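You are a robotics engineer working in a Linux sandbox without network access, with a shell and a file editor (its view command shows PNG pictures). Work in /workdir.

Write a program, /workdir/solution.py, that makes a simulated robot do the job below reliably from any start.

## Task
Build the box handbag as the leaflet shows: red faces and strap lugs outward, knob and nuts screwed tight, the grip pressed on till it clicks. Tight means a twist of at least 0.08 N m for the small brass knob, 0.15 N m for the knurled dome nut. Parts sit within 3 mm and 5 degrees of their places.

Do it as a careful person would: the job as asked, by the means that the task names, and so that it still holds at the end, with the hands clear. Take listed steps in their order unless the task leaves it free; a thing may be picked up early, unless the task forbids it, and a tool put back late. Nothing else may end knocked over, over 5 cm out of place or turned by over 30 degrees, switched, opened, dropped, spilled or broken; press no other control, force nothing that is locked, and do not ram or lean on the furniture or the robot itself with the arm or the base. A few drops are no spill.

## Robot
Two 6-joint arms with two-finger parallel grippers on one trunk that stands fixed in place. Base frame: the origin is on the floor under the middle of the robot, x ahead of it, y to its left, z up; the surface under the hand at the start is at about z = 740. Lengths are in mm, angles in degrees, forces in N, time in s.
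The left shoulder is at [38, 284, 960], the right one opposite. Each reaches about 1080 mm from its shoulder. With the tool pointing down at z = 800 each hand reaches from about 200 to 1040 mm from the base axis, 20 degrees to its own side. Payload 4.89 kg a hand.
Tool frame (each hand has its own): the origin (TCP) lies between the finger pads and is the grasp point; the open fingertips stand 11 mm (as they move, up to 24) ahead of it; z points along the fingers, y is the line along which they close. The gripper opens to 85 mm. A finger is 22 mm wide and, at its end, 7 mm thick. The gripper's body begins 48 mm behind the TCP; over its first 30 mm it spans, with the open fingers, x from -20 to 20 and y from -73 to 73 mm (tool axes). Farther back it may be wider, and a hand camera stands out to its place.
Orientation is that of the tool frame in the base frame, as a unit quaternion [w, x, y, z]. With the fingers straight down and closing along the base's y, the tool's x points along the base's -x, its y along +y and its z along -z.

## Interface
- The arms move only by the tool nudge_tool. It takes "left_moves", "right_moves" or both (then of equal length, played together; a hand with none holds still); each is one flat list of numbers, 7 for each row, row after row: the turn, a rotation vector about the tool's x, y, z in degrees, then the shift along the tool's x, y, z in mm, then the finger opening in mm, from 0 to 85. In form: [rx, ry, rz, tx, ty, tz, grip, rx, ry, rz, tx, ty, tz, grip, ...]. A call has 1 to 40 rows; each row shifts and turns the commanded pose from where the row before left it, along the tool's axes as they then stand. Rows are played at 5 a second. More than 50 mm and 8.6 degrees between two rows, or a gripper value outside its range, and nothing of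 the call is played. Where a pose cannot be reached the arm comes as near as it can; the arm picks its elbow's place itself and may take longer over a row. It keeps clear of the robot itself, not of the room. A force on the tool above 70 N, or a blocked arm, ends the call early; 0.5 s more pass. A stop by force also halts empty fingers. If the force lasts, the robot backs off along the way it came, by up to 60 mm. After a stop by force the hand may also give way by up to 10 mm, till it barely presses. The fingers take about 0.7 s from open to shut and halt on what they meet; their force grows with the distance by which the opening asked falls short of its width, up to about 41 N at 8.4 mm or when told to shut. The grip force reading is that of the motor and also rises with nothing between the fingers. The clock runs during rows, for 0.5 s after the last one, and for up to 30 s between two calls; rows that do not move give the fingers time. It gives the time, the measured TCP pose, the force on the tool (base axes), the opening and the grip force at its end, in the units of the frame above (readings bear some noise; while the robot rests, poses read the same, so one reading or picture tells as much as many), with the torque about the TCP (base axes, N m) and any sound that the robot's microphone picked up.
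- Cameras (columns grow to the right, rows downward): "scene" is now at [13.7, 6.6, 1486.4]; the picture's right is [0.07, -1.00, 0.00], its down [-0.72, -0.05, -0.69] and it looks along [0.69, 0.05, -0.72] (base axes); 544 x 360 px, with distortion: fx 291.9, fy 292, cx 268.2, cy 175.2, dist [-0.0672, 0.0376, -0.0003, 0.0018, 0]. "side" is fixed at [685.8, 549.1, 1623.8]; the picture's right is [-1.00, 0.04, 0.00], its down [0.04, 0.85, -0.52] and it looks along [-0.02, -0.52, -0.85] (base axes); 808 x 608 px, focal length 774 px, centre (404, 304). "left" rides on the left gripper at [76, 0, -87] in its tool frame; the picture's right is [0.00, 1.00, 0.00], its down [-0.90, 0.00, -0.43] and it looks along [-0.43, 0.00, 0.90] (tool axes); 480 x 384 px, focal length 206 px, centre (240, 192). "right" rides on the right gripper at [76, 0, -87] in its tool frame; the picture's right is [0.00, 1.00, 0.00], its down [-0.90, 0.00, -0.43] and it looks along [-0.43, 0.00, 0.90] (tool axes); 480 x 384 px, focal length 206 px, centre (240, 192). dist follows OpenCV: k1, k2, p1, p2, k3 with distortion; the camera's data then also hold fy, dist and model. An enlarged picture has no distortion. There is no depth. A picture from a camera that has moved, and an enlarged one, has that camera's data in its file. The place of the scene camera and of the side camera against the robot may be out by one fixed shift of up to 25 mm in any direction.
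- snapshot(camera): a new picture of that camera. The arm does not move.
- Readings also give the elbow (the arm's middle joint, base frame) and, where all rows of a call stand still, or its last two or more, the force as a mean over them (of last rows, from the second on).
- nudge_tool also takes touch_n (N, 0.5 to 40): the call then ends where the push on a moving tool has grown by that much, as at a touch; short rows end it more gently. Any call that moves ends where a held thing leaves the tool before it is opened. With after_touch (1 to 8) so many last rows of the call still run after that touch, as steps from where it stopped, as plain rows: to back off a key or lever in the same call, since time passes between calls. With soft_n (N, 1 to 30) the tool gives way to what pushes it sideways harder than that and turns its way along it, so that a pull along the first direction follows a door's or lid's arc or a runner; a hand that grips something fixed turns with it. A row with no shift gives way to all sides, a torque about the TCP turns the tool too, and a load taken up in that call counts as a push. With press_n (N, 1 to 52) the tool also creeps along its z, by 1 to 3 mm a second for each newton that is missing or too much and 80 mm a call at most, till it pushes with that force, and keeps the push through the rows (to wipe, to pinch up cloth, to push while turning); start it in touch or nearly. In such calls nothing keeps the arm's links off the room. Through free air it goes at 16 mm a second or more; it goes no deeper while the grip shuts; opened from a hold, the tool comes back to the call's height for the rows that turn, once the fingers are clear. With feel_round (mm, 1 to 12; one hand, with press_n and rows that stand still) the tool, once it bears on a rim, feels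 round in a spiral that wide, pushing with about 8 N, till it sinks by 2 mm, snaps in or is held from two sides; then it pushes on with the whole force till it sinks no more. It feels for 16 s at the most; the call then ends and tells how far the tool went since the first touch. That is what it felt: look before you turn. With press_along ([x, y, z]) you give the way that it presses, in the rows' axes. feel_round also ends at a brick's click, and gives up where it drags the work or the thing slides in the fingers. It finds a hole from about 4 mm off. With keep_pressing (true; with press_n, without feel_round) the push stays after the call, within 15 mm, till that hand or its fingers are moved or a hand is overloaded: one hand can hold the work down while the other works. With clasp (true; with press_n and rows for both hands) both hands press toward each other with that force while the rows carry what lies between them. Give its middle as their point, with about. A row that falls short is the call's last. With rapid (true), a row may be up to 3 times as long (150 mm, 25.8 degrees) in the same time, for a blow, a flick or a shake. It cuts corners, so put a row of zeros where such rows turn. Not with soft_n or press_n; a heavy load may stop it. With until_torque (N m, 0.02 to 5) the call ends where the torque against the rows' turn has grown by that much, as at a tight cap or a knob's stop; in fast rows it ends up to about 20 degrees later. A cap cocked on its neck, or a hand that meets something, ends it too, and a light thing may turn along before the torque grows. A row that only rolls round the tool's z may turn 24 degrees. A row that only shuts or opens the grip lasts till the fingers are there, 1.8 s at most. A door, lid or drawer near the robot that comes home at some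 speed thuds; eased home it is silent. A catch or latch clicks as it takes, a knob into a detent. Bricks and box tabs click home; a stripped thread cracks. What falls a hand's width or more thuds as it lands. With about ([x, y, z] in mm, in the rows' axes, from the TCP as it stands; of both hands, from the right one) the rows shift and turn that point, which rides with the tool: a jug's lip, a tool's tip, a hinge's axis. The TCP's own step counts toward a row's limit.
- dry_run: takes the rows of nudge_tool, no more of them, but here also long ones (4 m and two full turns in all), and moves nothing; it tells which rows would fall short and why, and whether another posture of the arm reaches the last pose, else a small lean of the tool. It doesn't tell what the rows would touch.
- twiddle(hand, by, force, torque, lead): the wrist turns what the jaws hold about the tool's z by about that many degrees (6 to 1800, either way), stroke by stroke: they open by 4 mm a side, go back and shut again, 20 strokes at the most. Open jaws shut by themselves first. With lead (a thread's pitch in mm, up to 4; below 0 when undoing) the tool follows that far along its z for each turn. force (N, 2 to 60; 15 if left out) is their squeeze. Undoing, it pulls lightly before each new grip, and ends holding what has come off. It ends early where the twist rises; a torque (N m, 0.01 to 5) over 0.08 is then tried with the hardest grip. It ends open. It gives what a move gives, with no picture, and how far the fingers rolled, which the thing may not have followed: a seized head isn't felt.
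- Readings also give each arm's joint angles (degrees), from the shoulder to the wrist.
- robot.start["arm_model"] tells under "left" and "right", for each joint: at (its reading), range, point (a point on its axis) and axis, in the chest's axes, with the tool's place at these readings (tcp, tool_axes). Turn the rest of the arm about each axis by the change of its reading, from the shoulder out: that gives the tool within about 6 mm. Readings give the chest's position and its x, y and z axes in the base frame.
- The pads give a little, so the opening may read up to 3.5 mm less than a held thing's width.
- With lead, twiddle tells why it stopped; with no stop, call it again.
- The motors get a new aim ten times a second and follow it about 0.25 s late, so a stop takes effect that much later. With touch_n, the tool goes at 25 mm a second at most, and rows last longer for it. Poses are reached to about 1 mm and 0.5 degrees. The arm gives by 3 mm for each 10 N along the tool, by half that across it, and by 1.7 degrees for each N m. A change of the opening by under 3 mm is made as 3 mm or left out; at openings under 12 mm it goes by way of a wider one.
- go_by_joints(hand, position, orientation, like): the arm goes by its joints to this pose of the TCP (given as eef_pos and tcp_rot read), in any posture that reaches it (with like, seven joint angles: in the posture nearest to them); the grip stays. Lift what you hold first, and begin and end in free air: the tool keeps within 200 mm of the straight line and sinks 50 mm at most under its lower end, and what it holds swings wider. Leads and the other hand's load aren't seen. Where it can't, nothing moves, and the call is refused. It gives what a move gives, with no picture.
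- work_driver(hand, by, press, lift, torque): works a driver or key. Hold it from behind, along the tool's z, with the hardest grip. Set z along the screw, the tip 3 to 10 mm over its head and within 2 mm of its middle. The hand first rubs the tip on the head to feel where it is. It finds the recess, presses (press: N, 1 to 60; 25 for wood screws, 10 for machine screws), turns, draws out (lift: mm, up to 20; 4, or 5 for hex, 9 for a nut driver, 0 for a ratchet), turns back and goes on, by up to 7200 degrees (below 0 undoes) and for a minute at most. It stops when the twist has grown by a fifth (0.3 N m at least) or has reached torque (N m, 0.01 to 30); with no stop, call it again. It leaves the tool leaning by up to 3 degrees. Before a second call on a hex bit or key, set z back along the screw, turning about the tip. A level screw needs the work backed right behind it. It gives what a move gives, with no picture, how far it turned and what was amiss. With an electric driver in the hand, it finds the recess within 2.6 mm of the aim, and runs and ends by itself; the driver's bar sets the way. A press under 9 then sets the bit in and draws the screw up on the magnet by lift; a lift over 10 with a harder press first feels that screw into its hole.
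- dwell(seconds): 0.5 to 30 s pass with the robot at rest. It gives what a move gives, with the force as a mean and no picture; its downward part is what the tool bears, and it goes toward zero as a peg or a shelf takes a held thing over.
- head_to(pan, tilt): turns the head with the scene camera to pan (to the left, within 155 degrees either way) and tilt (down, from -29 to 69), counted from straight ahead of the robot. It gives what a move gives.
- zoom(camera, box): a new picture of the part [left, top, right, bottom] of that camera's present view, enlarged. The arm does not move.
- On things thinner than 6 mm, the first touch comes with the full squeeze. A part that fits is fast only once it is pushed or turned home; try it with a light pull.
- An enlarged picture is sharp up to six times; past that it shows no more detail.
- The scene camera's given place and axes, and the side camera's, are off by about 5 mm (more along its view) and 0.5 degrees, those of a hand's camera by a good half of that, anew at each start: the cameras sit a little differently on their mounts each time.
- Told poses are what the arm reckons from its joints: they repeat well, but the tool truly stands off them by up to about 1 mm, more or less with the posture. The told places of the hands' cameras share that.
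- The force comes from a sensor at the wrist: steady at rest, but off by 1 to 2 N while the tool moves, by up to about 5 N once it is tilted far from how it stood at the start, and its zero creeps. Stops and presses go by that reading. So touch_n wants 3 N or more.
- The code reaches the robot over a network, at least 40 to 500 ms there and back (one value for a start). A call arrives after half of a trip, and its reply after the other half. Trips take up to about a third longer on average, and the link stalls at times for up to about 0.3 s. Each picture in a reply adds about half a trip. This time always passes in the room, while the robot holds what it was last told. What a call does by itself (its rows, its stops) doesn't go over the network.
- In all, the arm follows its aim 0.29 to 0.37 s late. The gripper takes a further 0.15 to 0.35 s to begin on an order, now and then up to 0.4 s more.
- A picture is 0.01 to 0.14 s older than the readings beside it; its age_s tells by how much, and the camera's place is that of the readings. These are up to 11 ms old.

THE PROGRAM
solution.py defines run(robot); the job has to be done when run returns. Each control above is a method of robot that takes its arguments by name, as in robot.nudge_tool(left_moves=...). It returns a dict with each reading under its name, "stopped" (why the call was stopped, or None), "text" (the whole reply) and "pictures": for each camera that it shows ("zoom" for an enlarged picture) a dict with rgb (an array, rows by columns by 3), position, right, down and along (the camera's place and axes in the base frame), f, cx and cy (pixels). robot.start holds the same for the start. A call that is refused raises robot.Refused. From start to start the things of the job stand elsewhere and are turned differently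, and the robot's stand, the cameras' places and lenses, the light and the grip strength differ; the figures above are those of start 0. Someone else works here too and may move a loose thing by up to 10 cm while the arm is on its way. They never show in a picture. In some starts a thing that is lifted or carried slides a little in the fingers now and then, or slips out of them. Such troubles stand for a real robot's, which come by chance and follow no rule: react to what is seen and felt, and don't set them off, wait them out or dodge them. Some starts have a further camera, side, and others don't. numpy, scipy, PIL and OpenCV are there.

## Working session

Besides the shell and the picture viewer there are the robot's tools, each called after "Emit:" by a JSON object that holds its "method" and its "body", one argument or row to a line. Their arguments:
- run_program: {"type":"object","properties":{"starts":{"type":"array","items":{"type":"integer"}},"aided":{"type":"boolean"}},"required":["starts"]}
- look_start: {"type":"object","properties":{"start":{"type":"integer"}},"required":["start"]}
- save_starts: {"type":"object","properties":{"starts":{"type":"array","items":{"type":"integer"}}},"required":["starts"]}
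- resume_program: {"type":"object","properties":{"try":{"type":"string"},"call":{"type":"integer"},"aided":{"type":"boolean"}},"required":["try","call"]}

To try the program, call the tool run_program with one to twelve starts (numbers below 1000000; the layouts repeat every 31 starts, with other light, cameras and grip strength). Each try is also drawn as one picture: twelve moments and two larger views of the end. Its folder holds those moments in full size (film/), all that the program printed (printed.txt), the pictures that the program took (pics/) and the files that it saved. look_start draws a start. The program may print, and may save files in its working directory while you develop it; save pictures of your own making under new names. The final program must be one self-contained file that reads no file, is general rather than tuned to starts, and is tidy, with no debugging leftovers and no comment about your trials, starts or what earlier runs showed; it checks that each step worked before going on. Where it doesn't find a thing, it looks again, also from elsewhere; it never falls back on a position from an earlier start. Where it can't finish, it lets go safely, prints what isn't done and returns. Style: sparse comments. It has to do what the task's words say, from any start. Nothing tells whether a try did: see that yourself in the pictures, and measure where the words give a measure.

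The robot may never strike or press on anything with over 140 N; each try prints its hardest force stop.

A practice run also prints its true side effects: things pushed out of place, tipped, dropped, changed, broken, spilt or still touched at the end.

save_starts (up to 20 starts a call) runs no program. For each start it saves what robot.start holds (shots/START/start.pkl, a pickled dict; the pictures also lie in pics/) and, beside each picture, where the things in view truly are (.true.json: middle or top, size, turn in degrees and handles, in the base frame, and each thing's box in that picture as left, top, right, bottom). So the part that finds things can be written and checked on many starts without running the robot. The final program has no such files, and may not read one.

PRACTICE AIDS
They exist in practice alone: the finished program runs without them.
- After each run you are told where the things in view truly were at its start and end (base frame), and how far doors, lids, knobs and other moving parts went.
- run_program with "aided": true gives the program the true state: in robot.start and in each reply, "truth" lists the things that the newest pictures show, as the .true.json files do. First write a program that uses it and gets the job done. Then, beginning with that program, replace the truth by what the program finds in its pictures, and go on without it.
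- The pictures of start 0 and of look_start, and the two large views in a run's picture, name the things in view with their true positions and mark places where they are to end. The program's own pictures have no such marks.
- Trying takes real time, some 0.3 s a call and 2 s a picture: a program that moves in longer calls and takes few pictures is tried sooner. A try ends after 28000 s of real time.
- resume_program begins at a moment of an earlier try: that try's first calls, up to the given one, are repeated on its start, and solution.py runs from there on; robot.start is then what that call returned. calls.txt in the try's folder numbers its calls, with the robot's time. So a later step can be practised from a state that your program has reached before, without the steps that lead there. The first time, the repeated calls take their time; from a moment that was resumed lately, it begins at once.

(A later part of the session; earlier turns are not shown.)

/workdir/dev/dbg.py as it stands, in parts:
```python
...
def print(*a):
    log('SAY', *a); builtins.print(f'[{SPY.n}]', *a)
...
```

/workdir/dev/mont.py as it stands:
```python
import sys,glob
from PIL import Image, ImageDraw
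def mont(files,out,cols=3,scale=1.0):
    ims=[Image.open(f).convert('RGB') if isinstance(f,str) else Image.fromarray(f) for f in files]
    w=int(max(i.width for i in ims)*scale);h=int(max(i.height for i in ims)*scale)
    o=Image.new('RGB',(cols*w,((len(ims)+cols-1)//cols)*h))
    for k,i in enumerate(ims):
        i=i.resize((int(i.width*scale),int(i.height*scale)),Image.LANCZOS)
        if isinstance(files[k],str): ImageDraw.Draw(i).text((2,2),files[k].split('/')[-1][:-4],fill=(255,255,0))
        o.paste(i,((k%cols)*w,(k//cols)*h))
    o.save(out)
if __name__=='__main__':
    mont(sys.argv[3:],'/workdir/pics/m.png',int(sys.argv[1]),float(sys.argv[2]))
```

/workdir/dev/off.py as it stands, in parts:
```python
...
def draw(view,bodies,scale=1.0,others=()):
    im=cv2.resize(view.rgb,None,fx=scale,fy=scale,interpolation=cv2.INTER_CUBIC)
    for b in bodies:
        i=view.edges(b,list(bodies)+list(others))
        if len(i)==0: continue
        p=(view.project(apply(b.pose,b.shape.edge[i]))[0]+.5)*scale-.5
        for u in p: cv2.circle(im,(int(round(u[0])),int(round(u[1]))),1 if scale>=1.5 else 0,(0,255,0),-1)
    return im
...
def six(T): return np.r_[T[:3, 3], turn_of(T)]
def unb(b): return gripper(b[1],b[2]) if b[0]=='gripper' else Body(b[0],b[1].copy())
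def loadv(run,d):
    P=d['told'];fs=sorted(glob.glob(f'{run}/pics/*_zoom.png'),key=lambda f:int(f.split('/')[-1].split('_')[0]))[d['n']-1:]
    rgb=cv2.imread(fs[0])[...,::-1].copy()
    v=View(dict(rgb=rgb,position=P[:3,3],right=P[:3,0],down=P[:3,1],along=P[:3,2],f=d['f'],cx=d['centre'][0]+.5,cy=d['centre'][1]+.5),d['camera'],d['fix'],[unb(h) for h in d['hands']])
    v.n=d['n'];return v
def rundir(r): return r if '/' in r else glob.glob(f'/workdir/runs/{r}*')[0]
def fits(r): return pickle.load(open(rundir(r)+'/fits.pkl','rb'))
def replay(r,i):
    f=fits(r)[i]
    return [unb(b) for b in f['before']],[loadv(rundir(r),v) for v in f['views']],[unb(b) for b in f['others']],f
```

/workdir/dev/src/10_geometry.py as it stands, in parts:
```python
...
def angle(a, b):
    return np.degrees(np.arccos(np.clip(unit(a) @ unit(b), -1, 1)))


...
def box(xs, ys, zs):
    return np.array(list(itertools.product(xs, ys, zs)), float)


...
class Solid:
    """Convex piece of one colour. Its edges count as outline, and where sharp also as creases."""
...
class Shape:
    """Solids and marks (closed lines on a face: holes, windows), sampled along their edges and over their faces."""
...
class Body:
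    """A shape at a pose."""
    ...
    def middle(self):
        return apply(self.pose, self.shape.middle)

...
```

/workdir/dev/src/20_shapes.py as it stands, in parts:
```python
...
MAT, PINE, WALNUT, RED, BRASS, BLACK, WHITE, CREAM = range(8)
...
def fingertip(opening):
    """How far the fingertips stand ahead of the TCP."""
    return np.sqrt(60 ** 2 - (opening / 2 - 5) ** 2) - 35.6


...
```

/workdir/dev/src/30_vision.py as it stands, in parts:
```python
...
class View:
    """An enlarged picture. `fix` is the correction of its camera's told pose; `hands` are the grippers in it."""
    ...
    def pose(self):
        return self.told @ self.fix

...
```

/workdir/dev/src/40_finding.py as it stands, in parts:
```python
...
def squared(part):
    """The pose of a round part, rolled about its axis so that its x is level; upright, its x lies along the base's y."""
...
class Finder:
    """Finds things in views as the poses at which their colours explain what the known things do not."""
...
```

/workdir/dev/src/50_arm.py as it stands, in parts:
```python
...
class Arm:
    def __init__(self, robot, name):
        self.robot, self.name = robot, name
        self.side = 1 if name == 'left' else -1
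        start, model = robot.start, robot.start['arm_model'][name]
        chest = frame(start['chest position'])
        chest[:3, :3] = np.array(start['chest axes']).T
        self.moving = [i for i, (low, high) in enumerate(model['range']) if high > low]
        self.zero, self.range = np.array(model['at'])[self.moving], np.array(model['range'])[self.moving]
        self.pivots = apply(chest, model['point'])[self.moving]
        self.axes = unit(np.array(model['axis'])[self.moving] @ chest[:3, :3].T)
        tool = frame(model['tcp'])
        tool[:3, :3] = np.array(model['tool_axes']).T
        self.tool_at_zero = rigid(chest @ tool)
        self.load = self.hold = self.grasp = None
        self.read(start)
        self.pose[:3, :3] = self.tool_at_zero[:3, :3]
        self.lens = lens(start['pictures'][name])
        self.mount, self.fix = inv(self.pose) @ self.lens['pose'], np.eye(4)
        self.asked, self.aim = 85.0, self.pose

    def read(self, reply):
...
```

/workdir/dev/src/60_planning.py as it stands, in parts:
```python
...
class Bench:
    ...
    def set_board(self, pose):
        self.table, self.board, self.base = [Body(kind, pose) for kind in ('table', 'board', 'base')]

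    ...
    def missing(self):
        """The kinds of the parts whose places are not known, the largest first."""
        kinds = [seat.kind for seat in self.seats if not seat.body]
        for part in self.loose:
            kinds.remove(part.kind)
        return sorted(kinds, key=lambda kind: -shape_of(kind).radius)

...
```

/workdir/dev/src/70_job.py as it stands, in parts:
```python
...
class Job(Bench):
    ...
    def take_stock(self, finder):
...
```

View /workdir/pics/m.png

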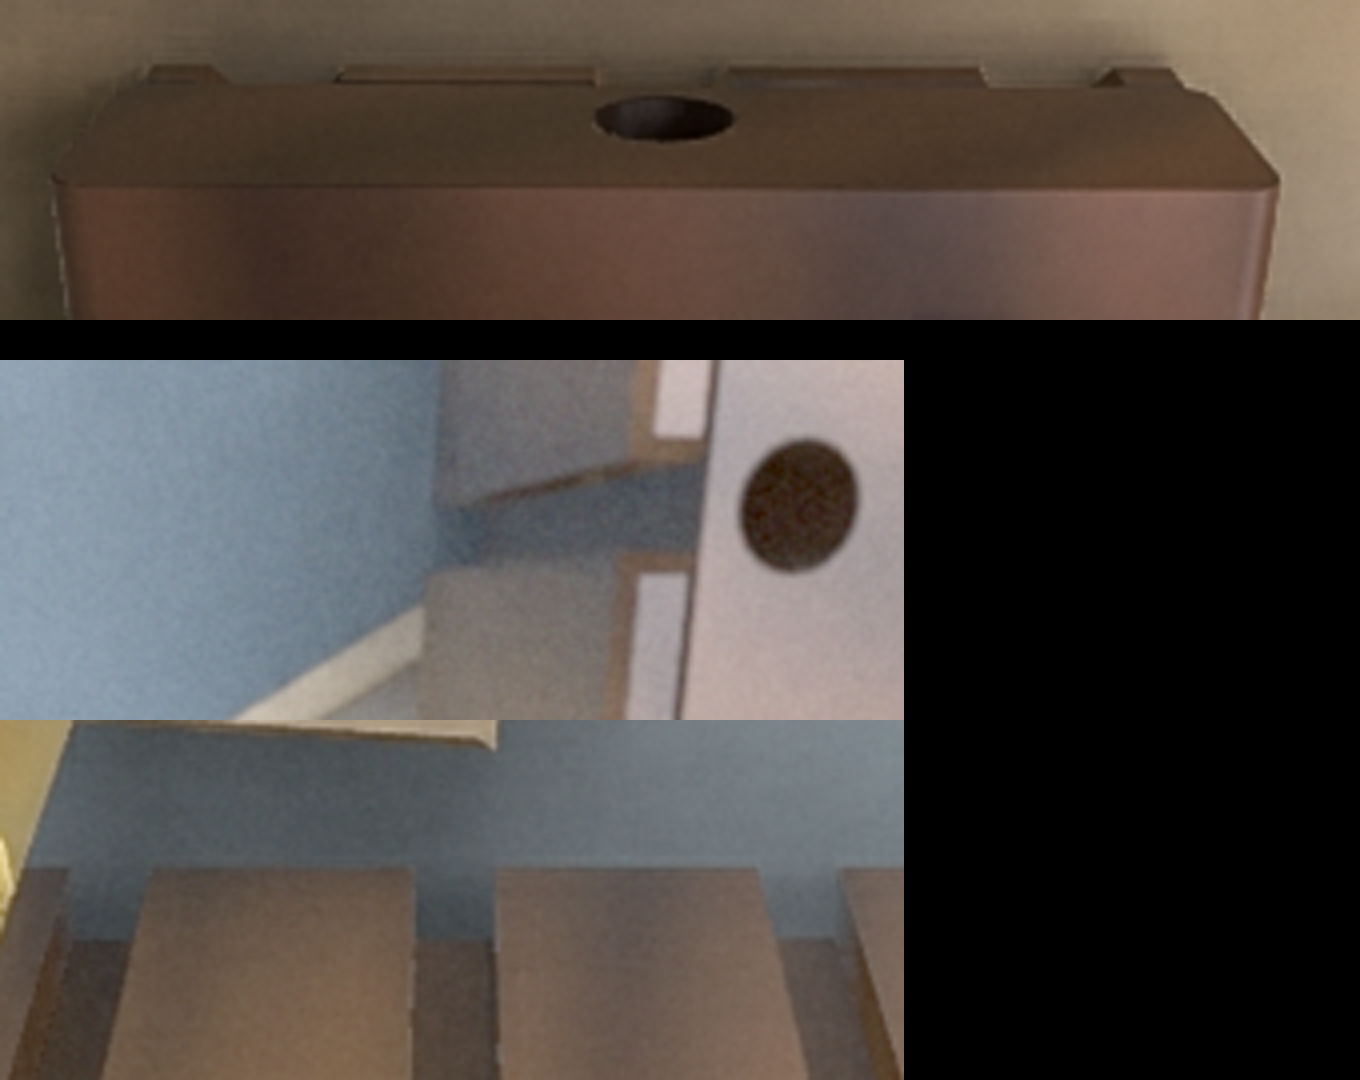

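```bash
cd /workdir; sed -n '/^\[110 161\] DO/,/^\[166 /p' runs/021_start0/log.txt | grep -E "touch_n|FIT|measure" | grep -E "stopped|FIT|measure|^\[16[2-5]" | cut -c1-135 | sed 's/{.touch_n.: /{/; s/ w 2.*//'
```

```text
[112 169] FIT33 sight tips 0.83 moved [-0.14  0.36  0.   -0.   -0.   -0.  ] mid [770.02   0.21 880.5 ] tilt 0
[113 169] FIT34 from_afar tips 0.76 moved [ 0. -0. -0. -0. -0. -0.] mid [770.02   0.21 880.5 ] tilt 0
[114 169] FIT35 measure_hold end 0.61 moved [-0.12  0.38 -0.   -0.05 -0.   -0.65] mid [725.38 -87.16 944.43] tilt 0
[114 169] measure_hold 0.78 hold [ 0.24  0.74  5.92 -0.12 -0.19 -0.74]
[117 179]   nudge l 11 {6} [770.1, -87.0, 957.6] F [0.5, -0.4, 1.0] T [0.09, 0.07, 0.0]
[119 183]   nudge l 5 {6} [769.7, -87.2, 957.6] F [0.1, -0.9, 0.6] T [-0.05, 0.08, 0.0]
[121 187]   nudge l 5 {6} [770.5, -87.0, 957.8] F [0.3, -0.9, 1.1] T [-0.1, 0.04, 0.0]
[123 191]   nudge l 5 {6} [769.6, -86.5, 957.4] F [0.3, -0.4, 0.8] T [0.0, 0.05, -0.01]
[125 195]   nudge l 5 {6} [769.0, -86.7, 957.6] F [0.2, -0.5, 1.4] T [0.08, 0.05, 0.01]
[127 199]   nudge l 5 {6} [770.2, -87.6, 957.4] F [0.0, -0.6, 1.2] T [0.05, 0.07, 0.0]
[129 203]   nudge l 5 {6} [770.4, -87.9, 957.6] F [0.1, -0.9, 0.4] T [0.02, 0.16, 0.0]
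[131 207]   nudge l 5 {6} [769.1, -86.6, 957.6] F [0.8, 0.2, 1.2] T [0.0, 0.02, 0.02]
[135 213] FIT37 sight tips 0.88 moved [ 0.6   1.18  0.   -0.    0.    0.  ] mid [770.77   1.03 880.5 ] tilt 0
[136 213] FIT38 from_afar tips 0.77 moved [ 0.  0. -0. -0. -0.  0.] mid [770.77   1.03 880.5 ] tilt 0
[137 213] FIT39 measure_hold end 0.75 moved [ 0.08 -0.01 -0.   -0.06 -0.    0.04] mid [726.2  -87.15 944.59] tilt 0
[137 213] measure_hold 0.75 hold [ 0.32  0.73  5.92 -0.17 -0.19 -0.7 ]
[140 224]   nudge l 11 {6} [770.4, -86.5, 957.6] F [0.5, 0.0, 1.3] T [0.01, 0.02, 0.0]
[142 228]   nudge l 5 {6} [771.4, -86.1, 957.5] F [-0.2, -0.8, 1.1] T [-0.1, 0.05, 0.0]
[144 232]   nudge l 5 {6} [769.8, -86.3, 957.4] F [0.3, 0.0, 1.2] T [-0.01, 0.02, 0.0]
[146 236]   nudge l 5 {6} [771.6, -85.8, 957.4] F [-0.1, -0.6, 0.8] T [-0.07, 0.06, 0.0]
[148 240]   nudge l 5 {6} [771.5, -86.3, 957.6] F [-0.4, -1.4, 1.2] T [-0.09, 0.03, -0.01]
[150 244]   nudge l 5 {6} [770.5, -85.4, 957.3] F [0.5, -2.1, 0.8] T [-0.11, 0.1, 0.0]
[152 248]   nudge l 5 {6} [771.1, -85.9, 957.3] F [-0.1, -2.0, 0.9] T [-0.18, 0.02, 0.01]
[154 252]   nudge l 5 {6} [771.4, -85.6, 957.7] F [0.3, -2.7, 0.9] T [-0.22, 0.08, 0.01]
[158 257] FIT41 sight tips 0.86 moved [ 0.26  1.67  0.   -0.   -0.    0.  ] mid [770.43   1.52 880.5 ] tilt 0
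[159 257] FIT42 from_afar tips 0.75 moved [ 0.  0. -0. -0. -0. -0.] mid [770.43   1.52 880.5 ] tilt 0
[160 257] FIT43 measure_hold end 0.76 moved [-0.02 -0.05 -0.   -0.3   0.   -0.09] mid [726.18 -85.98 944.09] tilt 0
[160 257] measure_hold 0.76 hold [ 0.31  0.71  5.91 -0.48 -0.19 -0.79]
[162 263]   nudge l 3 {6} [769.9, -86.7, 971.5] F [-0.1, -0.3, 0.3] T [0.03, 0.01, 0.0]
[163 266]   nudge l 11 {6} [769.8, -86.7, 952.4] F [-0.1, -0.3, 0.4] T [0.04, 0.02, 0.01]
[164 272]   nudge l 20 {7} [769.8, -86.1, 856.6] F [0.4, -3.5, -0.3] T [-0.25, 0.03, 0.01]
[165 274]   nudge l 5 {6} [769.2, -86.7, 852.0] F [0.0, -1.8, 0.7] T [-0.13, 0.01, 0.07]
```

```bash
cd /workdir; export OMP_NUM_THREADS=1 OPENBLAS_NUM_THREADS=1; cat > dev/det.py <<'E'
exec(open('/workdir/dev/off.py').read())
import time,resource,cProfile,pstats
class R: pass
def stock(run,k=0,prof=False):
    F=[f for f in fits(run) if f['who']=='stock'][k]
    r=R(); r.start=pickle.load(open(rundir(run)+'/start.pkl','rb'))
    job=Job(r); known=[unb(b) for b in F['others']]
    job.set_board([b for b in known if b.kind=='board'][0].pose)
    job.loose=[unb(b) for b in F['before']]
    built=[b for b in known if b.kind not in('table','board','base','leaflet')]
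    for s,b in zip(job.seats,built): s.body=b
    views=[loadv(rundir(run),v) for v in F['views']]
    t=time.time()
    def go(): job.take_stock(Finder(views,known))
    if prof:
        p=cProfile.Profile();p.runcall(go);pstats.Stats(p).sort_stats('tottime').print_stats(14)
    else: go()
    for b in job.loose: b.pose=squared(b)
    ref=[unb(b) for b in F['after']]
    odd=[b for b in job.loose if min([np.linalg.norm(b.middle-c.middle) for c in ref if c.kind==b.kind]+[99])>3 or b.pose[2,2]<.95]
    print(run,f'{time.time()-t:.0f}s',resource.getrusage(0).ru_maxrss//1024,'MB missing',job.missing(),' '.join(f'{b.kind}{b.middle.round().astype(int).tolist()}t{angle(b.pose[:3,2],Z):.0f}' for b in odd),flush=True)
if __name__=='__main__':
    for a in sys.argv[1:]:
        if a!='p': stock(*[int(x) if i else x for i,x in enumerate(a.split(':'))],prof='p' in sys.argv)
E
python3 dev/det.py p 021_start5 2>&1 | cut -c1-150 | grep -v "^$"
```

```text
         13047157 function calls (12947467 primitive calls) in 107.065 seconds
   Ordered by: internal time
   List reduced from 319 to 14 due to restriction <14>
   ncalls  tottime  percall  cumtime  percall filename:lineno(function)
   744193   28.153    0.000   28.153    0.000 {method 'reduce' of 'numpy.ufunc' objects}
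    10397    7.165    0.001   17.714    0.002 /workdir/dev/src/40_finding.py:61(gains)
    76450    6.320    0.000    6.320    0.000 {remap}
   535351    5.137    0.000    5.277    0.000 /workdir/dev/src/10_geometry.py:34(apply)
    49126    4.810    0.000   15.837    0.000 /workdir/dev/src/10_geometry.py:200(hides)
    24352    4.452    0.000   14.717    0.001 /workdir/dev/src/30_vision.py:78(match)
   112679    4.190    0.000    8.810    0.000 /workdir/dev/src/30_vision.py:23(project)
     1697    4.125    0.002   20.667    0.012 /workdir/dev/src/30_vision.py:62(slide)
      974    3.494    0.004   35.650    0.037 /workdir/dev/src/40_finding.py:136(rate)
    38138    2.991    0.000    4.485    0.000 /workdir/dev/src/10_geometry.py:130(hit)
     5091    2.671    0.001    5.880    0.001 /workdir/dev/src/30_vision.py:72(<genexpr>)
     3394    2.305    0.001    2.305    0.001 {Sobel}
    26289    1.867    0.000   12.808    0.000 {built-in method builtins.sum}
      419    1.795    0.004   64.992    0.155 /workdir/dev/src/30_vision.py:111(fit)
021_start5 107s 407 MB missing [] rim[888, -309, 756]t20 lug[649, 80, 759]t0
```

```bash
cd /workdir; export OMP_NUM_THREADS=1 OPENBLAS_NUM_THREADS=1; cat > /tmp/a.py <<'E'
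exec(open('/workdir/dev/off.py').read())
def pads(o):
    h,t=o/2,fingertip(o)
    return Shape([Solid(box((-11,11),(s*h,s*(h+7.5)),(t-37.5,t)),BLACK) for s in(-1,1)],step=1)
ims=[]
for s in (0,2,3,5,6,8,10,16):
    S=pickle.load(open(f'runs/021_start{s}/states.pkl','rb'));S=S[min(S)]
    print(s,six(S['fix'][0]),six(S['fix'][1]),six(S['head']))
for s in (0,5,10):
    r=f'021_start{s}';F=fits(r)
    i=[i for i,f in enumerate(F) if f['who']=='measure_hold' and f['views'][0]['camera']=='left'][0]
    B,V,O,f=replay(r,i);v=V[0];T=v.hands[0].pose;o=f['views'][0]['hands'][0][2];v.hands=[]
    ims.append(draw(v,[Body('',T,pads(o))],1.6))
    st=pickle.load(open(f'runs/{r}/start.pkl','rb'));p=st['pictures']['left']
    class R: start=st
    a=Arm(R,'left');v=View(p,'left',v.fix)
    ims.append(draw(v,[Body('',a.pose,pads(85))],1.6))
mont(ims,'/workdir/pics/m.png',2,1.0)
E
python3 /tmp/a.py
```

```text
0 [ 1.63 -3.64  2.07 -0.12  0.24  0.01] [-1.08 -2.59 -3.55  0.18  0.12 -0.08] [ -2.45   4.07 -17.78  -0.05  -0.43   0.23]
2 [-0.31 -1.66 -6.37  0.06 -0.12  0.01] [-0.46  1.06 -7.47  0.21 -0.09  0.  ] [ 3.78 -5.38 -7.11  0.4   0.18 -0.1 ]
3 [0.93 1.27 3.14 0.2  0.1  0.17] [ 2.1   1.79 -4.41 -0.22  0.07 -0.09] [  4.7  -20.5  -21.58  -0.62   0.08  -0.21]
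5 [-3.79 -3.66  3.59  0.07  0.37  0.14] [-0.55  1.51 -1.71 -0.39  0.15 -0.23] [ 11.76 -15.   -10.71  -0.16  -0.7    0.14]
6 [-0.37  0.63 -2.93 -0.01 -0.02 -0.19] [ 3.11  2.97  1.    0.09 -0.08  0.25] [  1.7   -2.6  -16.95  -0.05  -0.15   0.31]
8 [-4.32 -0.48  3.33  0.04  0.01  0.61] [-1.83 -0.87 -2.71 -0.05 -0.02  0.36] [ 8.46 -9.85 -9.99  0.12  0.49 -0.2 ]
10 [-0.87 -2.   -4.13 -0.27  0.04 -0.12] [-0.58 -1.22  4.02  0.26 -0.16  0.36] [ -4.73  -5.09 -11.39  -0.29   0.26  -0.34]
16 [-1.49  1.8   1.69 -0.1   0.03 -0.14] [-2.33 -1.74  3.53 -0.3   0.18 -0.11] [ -6.04 -11.98 -10.87  -0.07  -0.32  -0.01]
```

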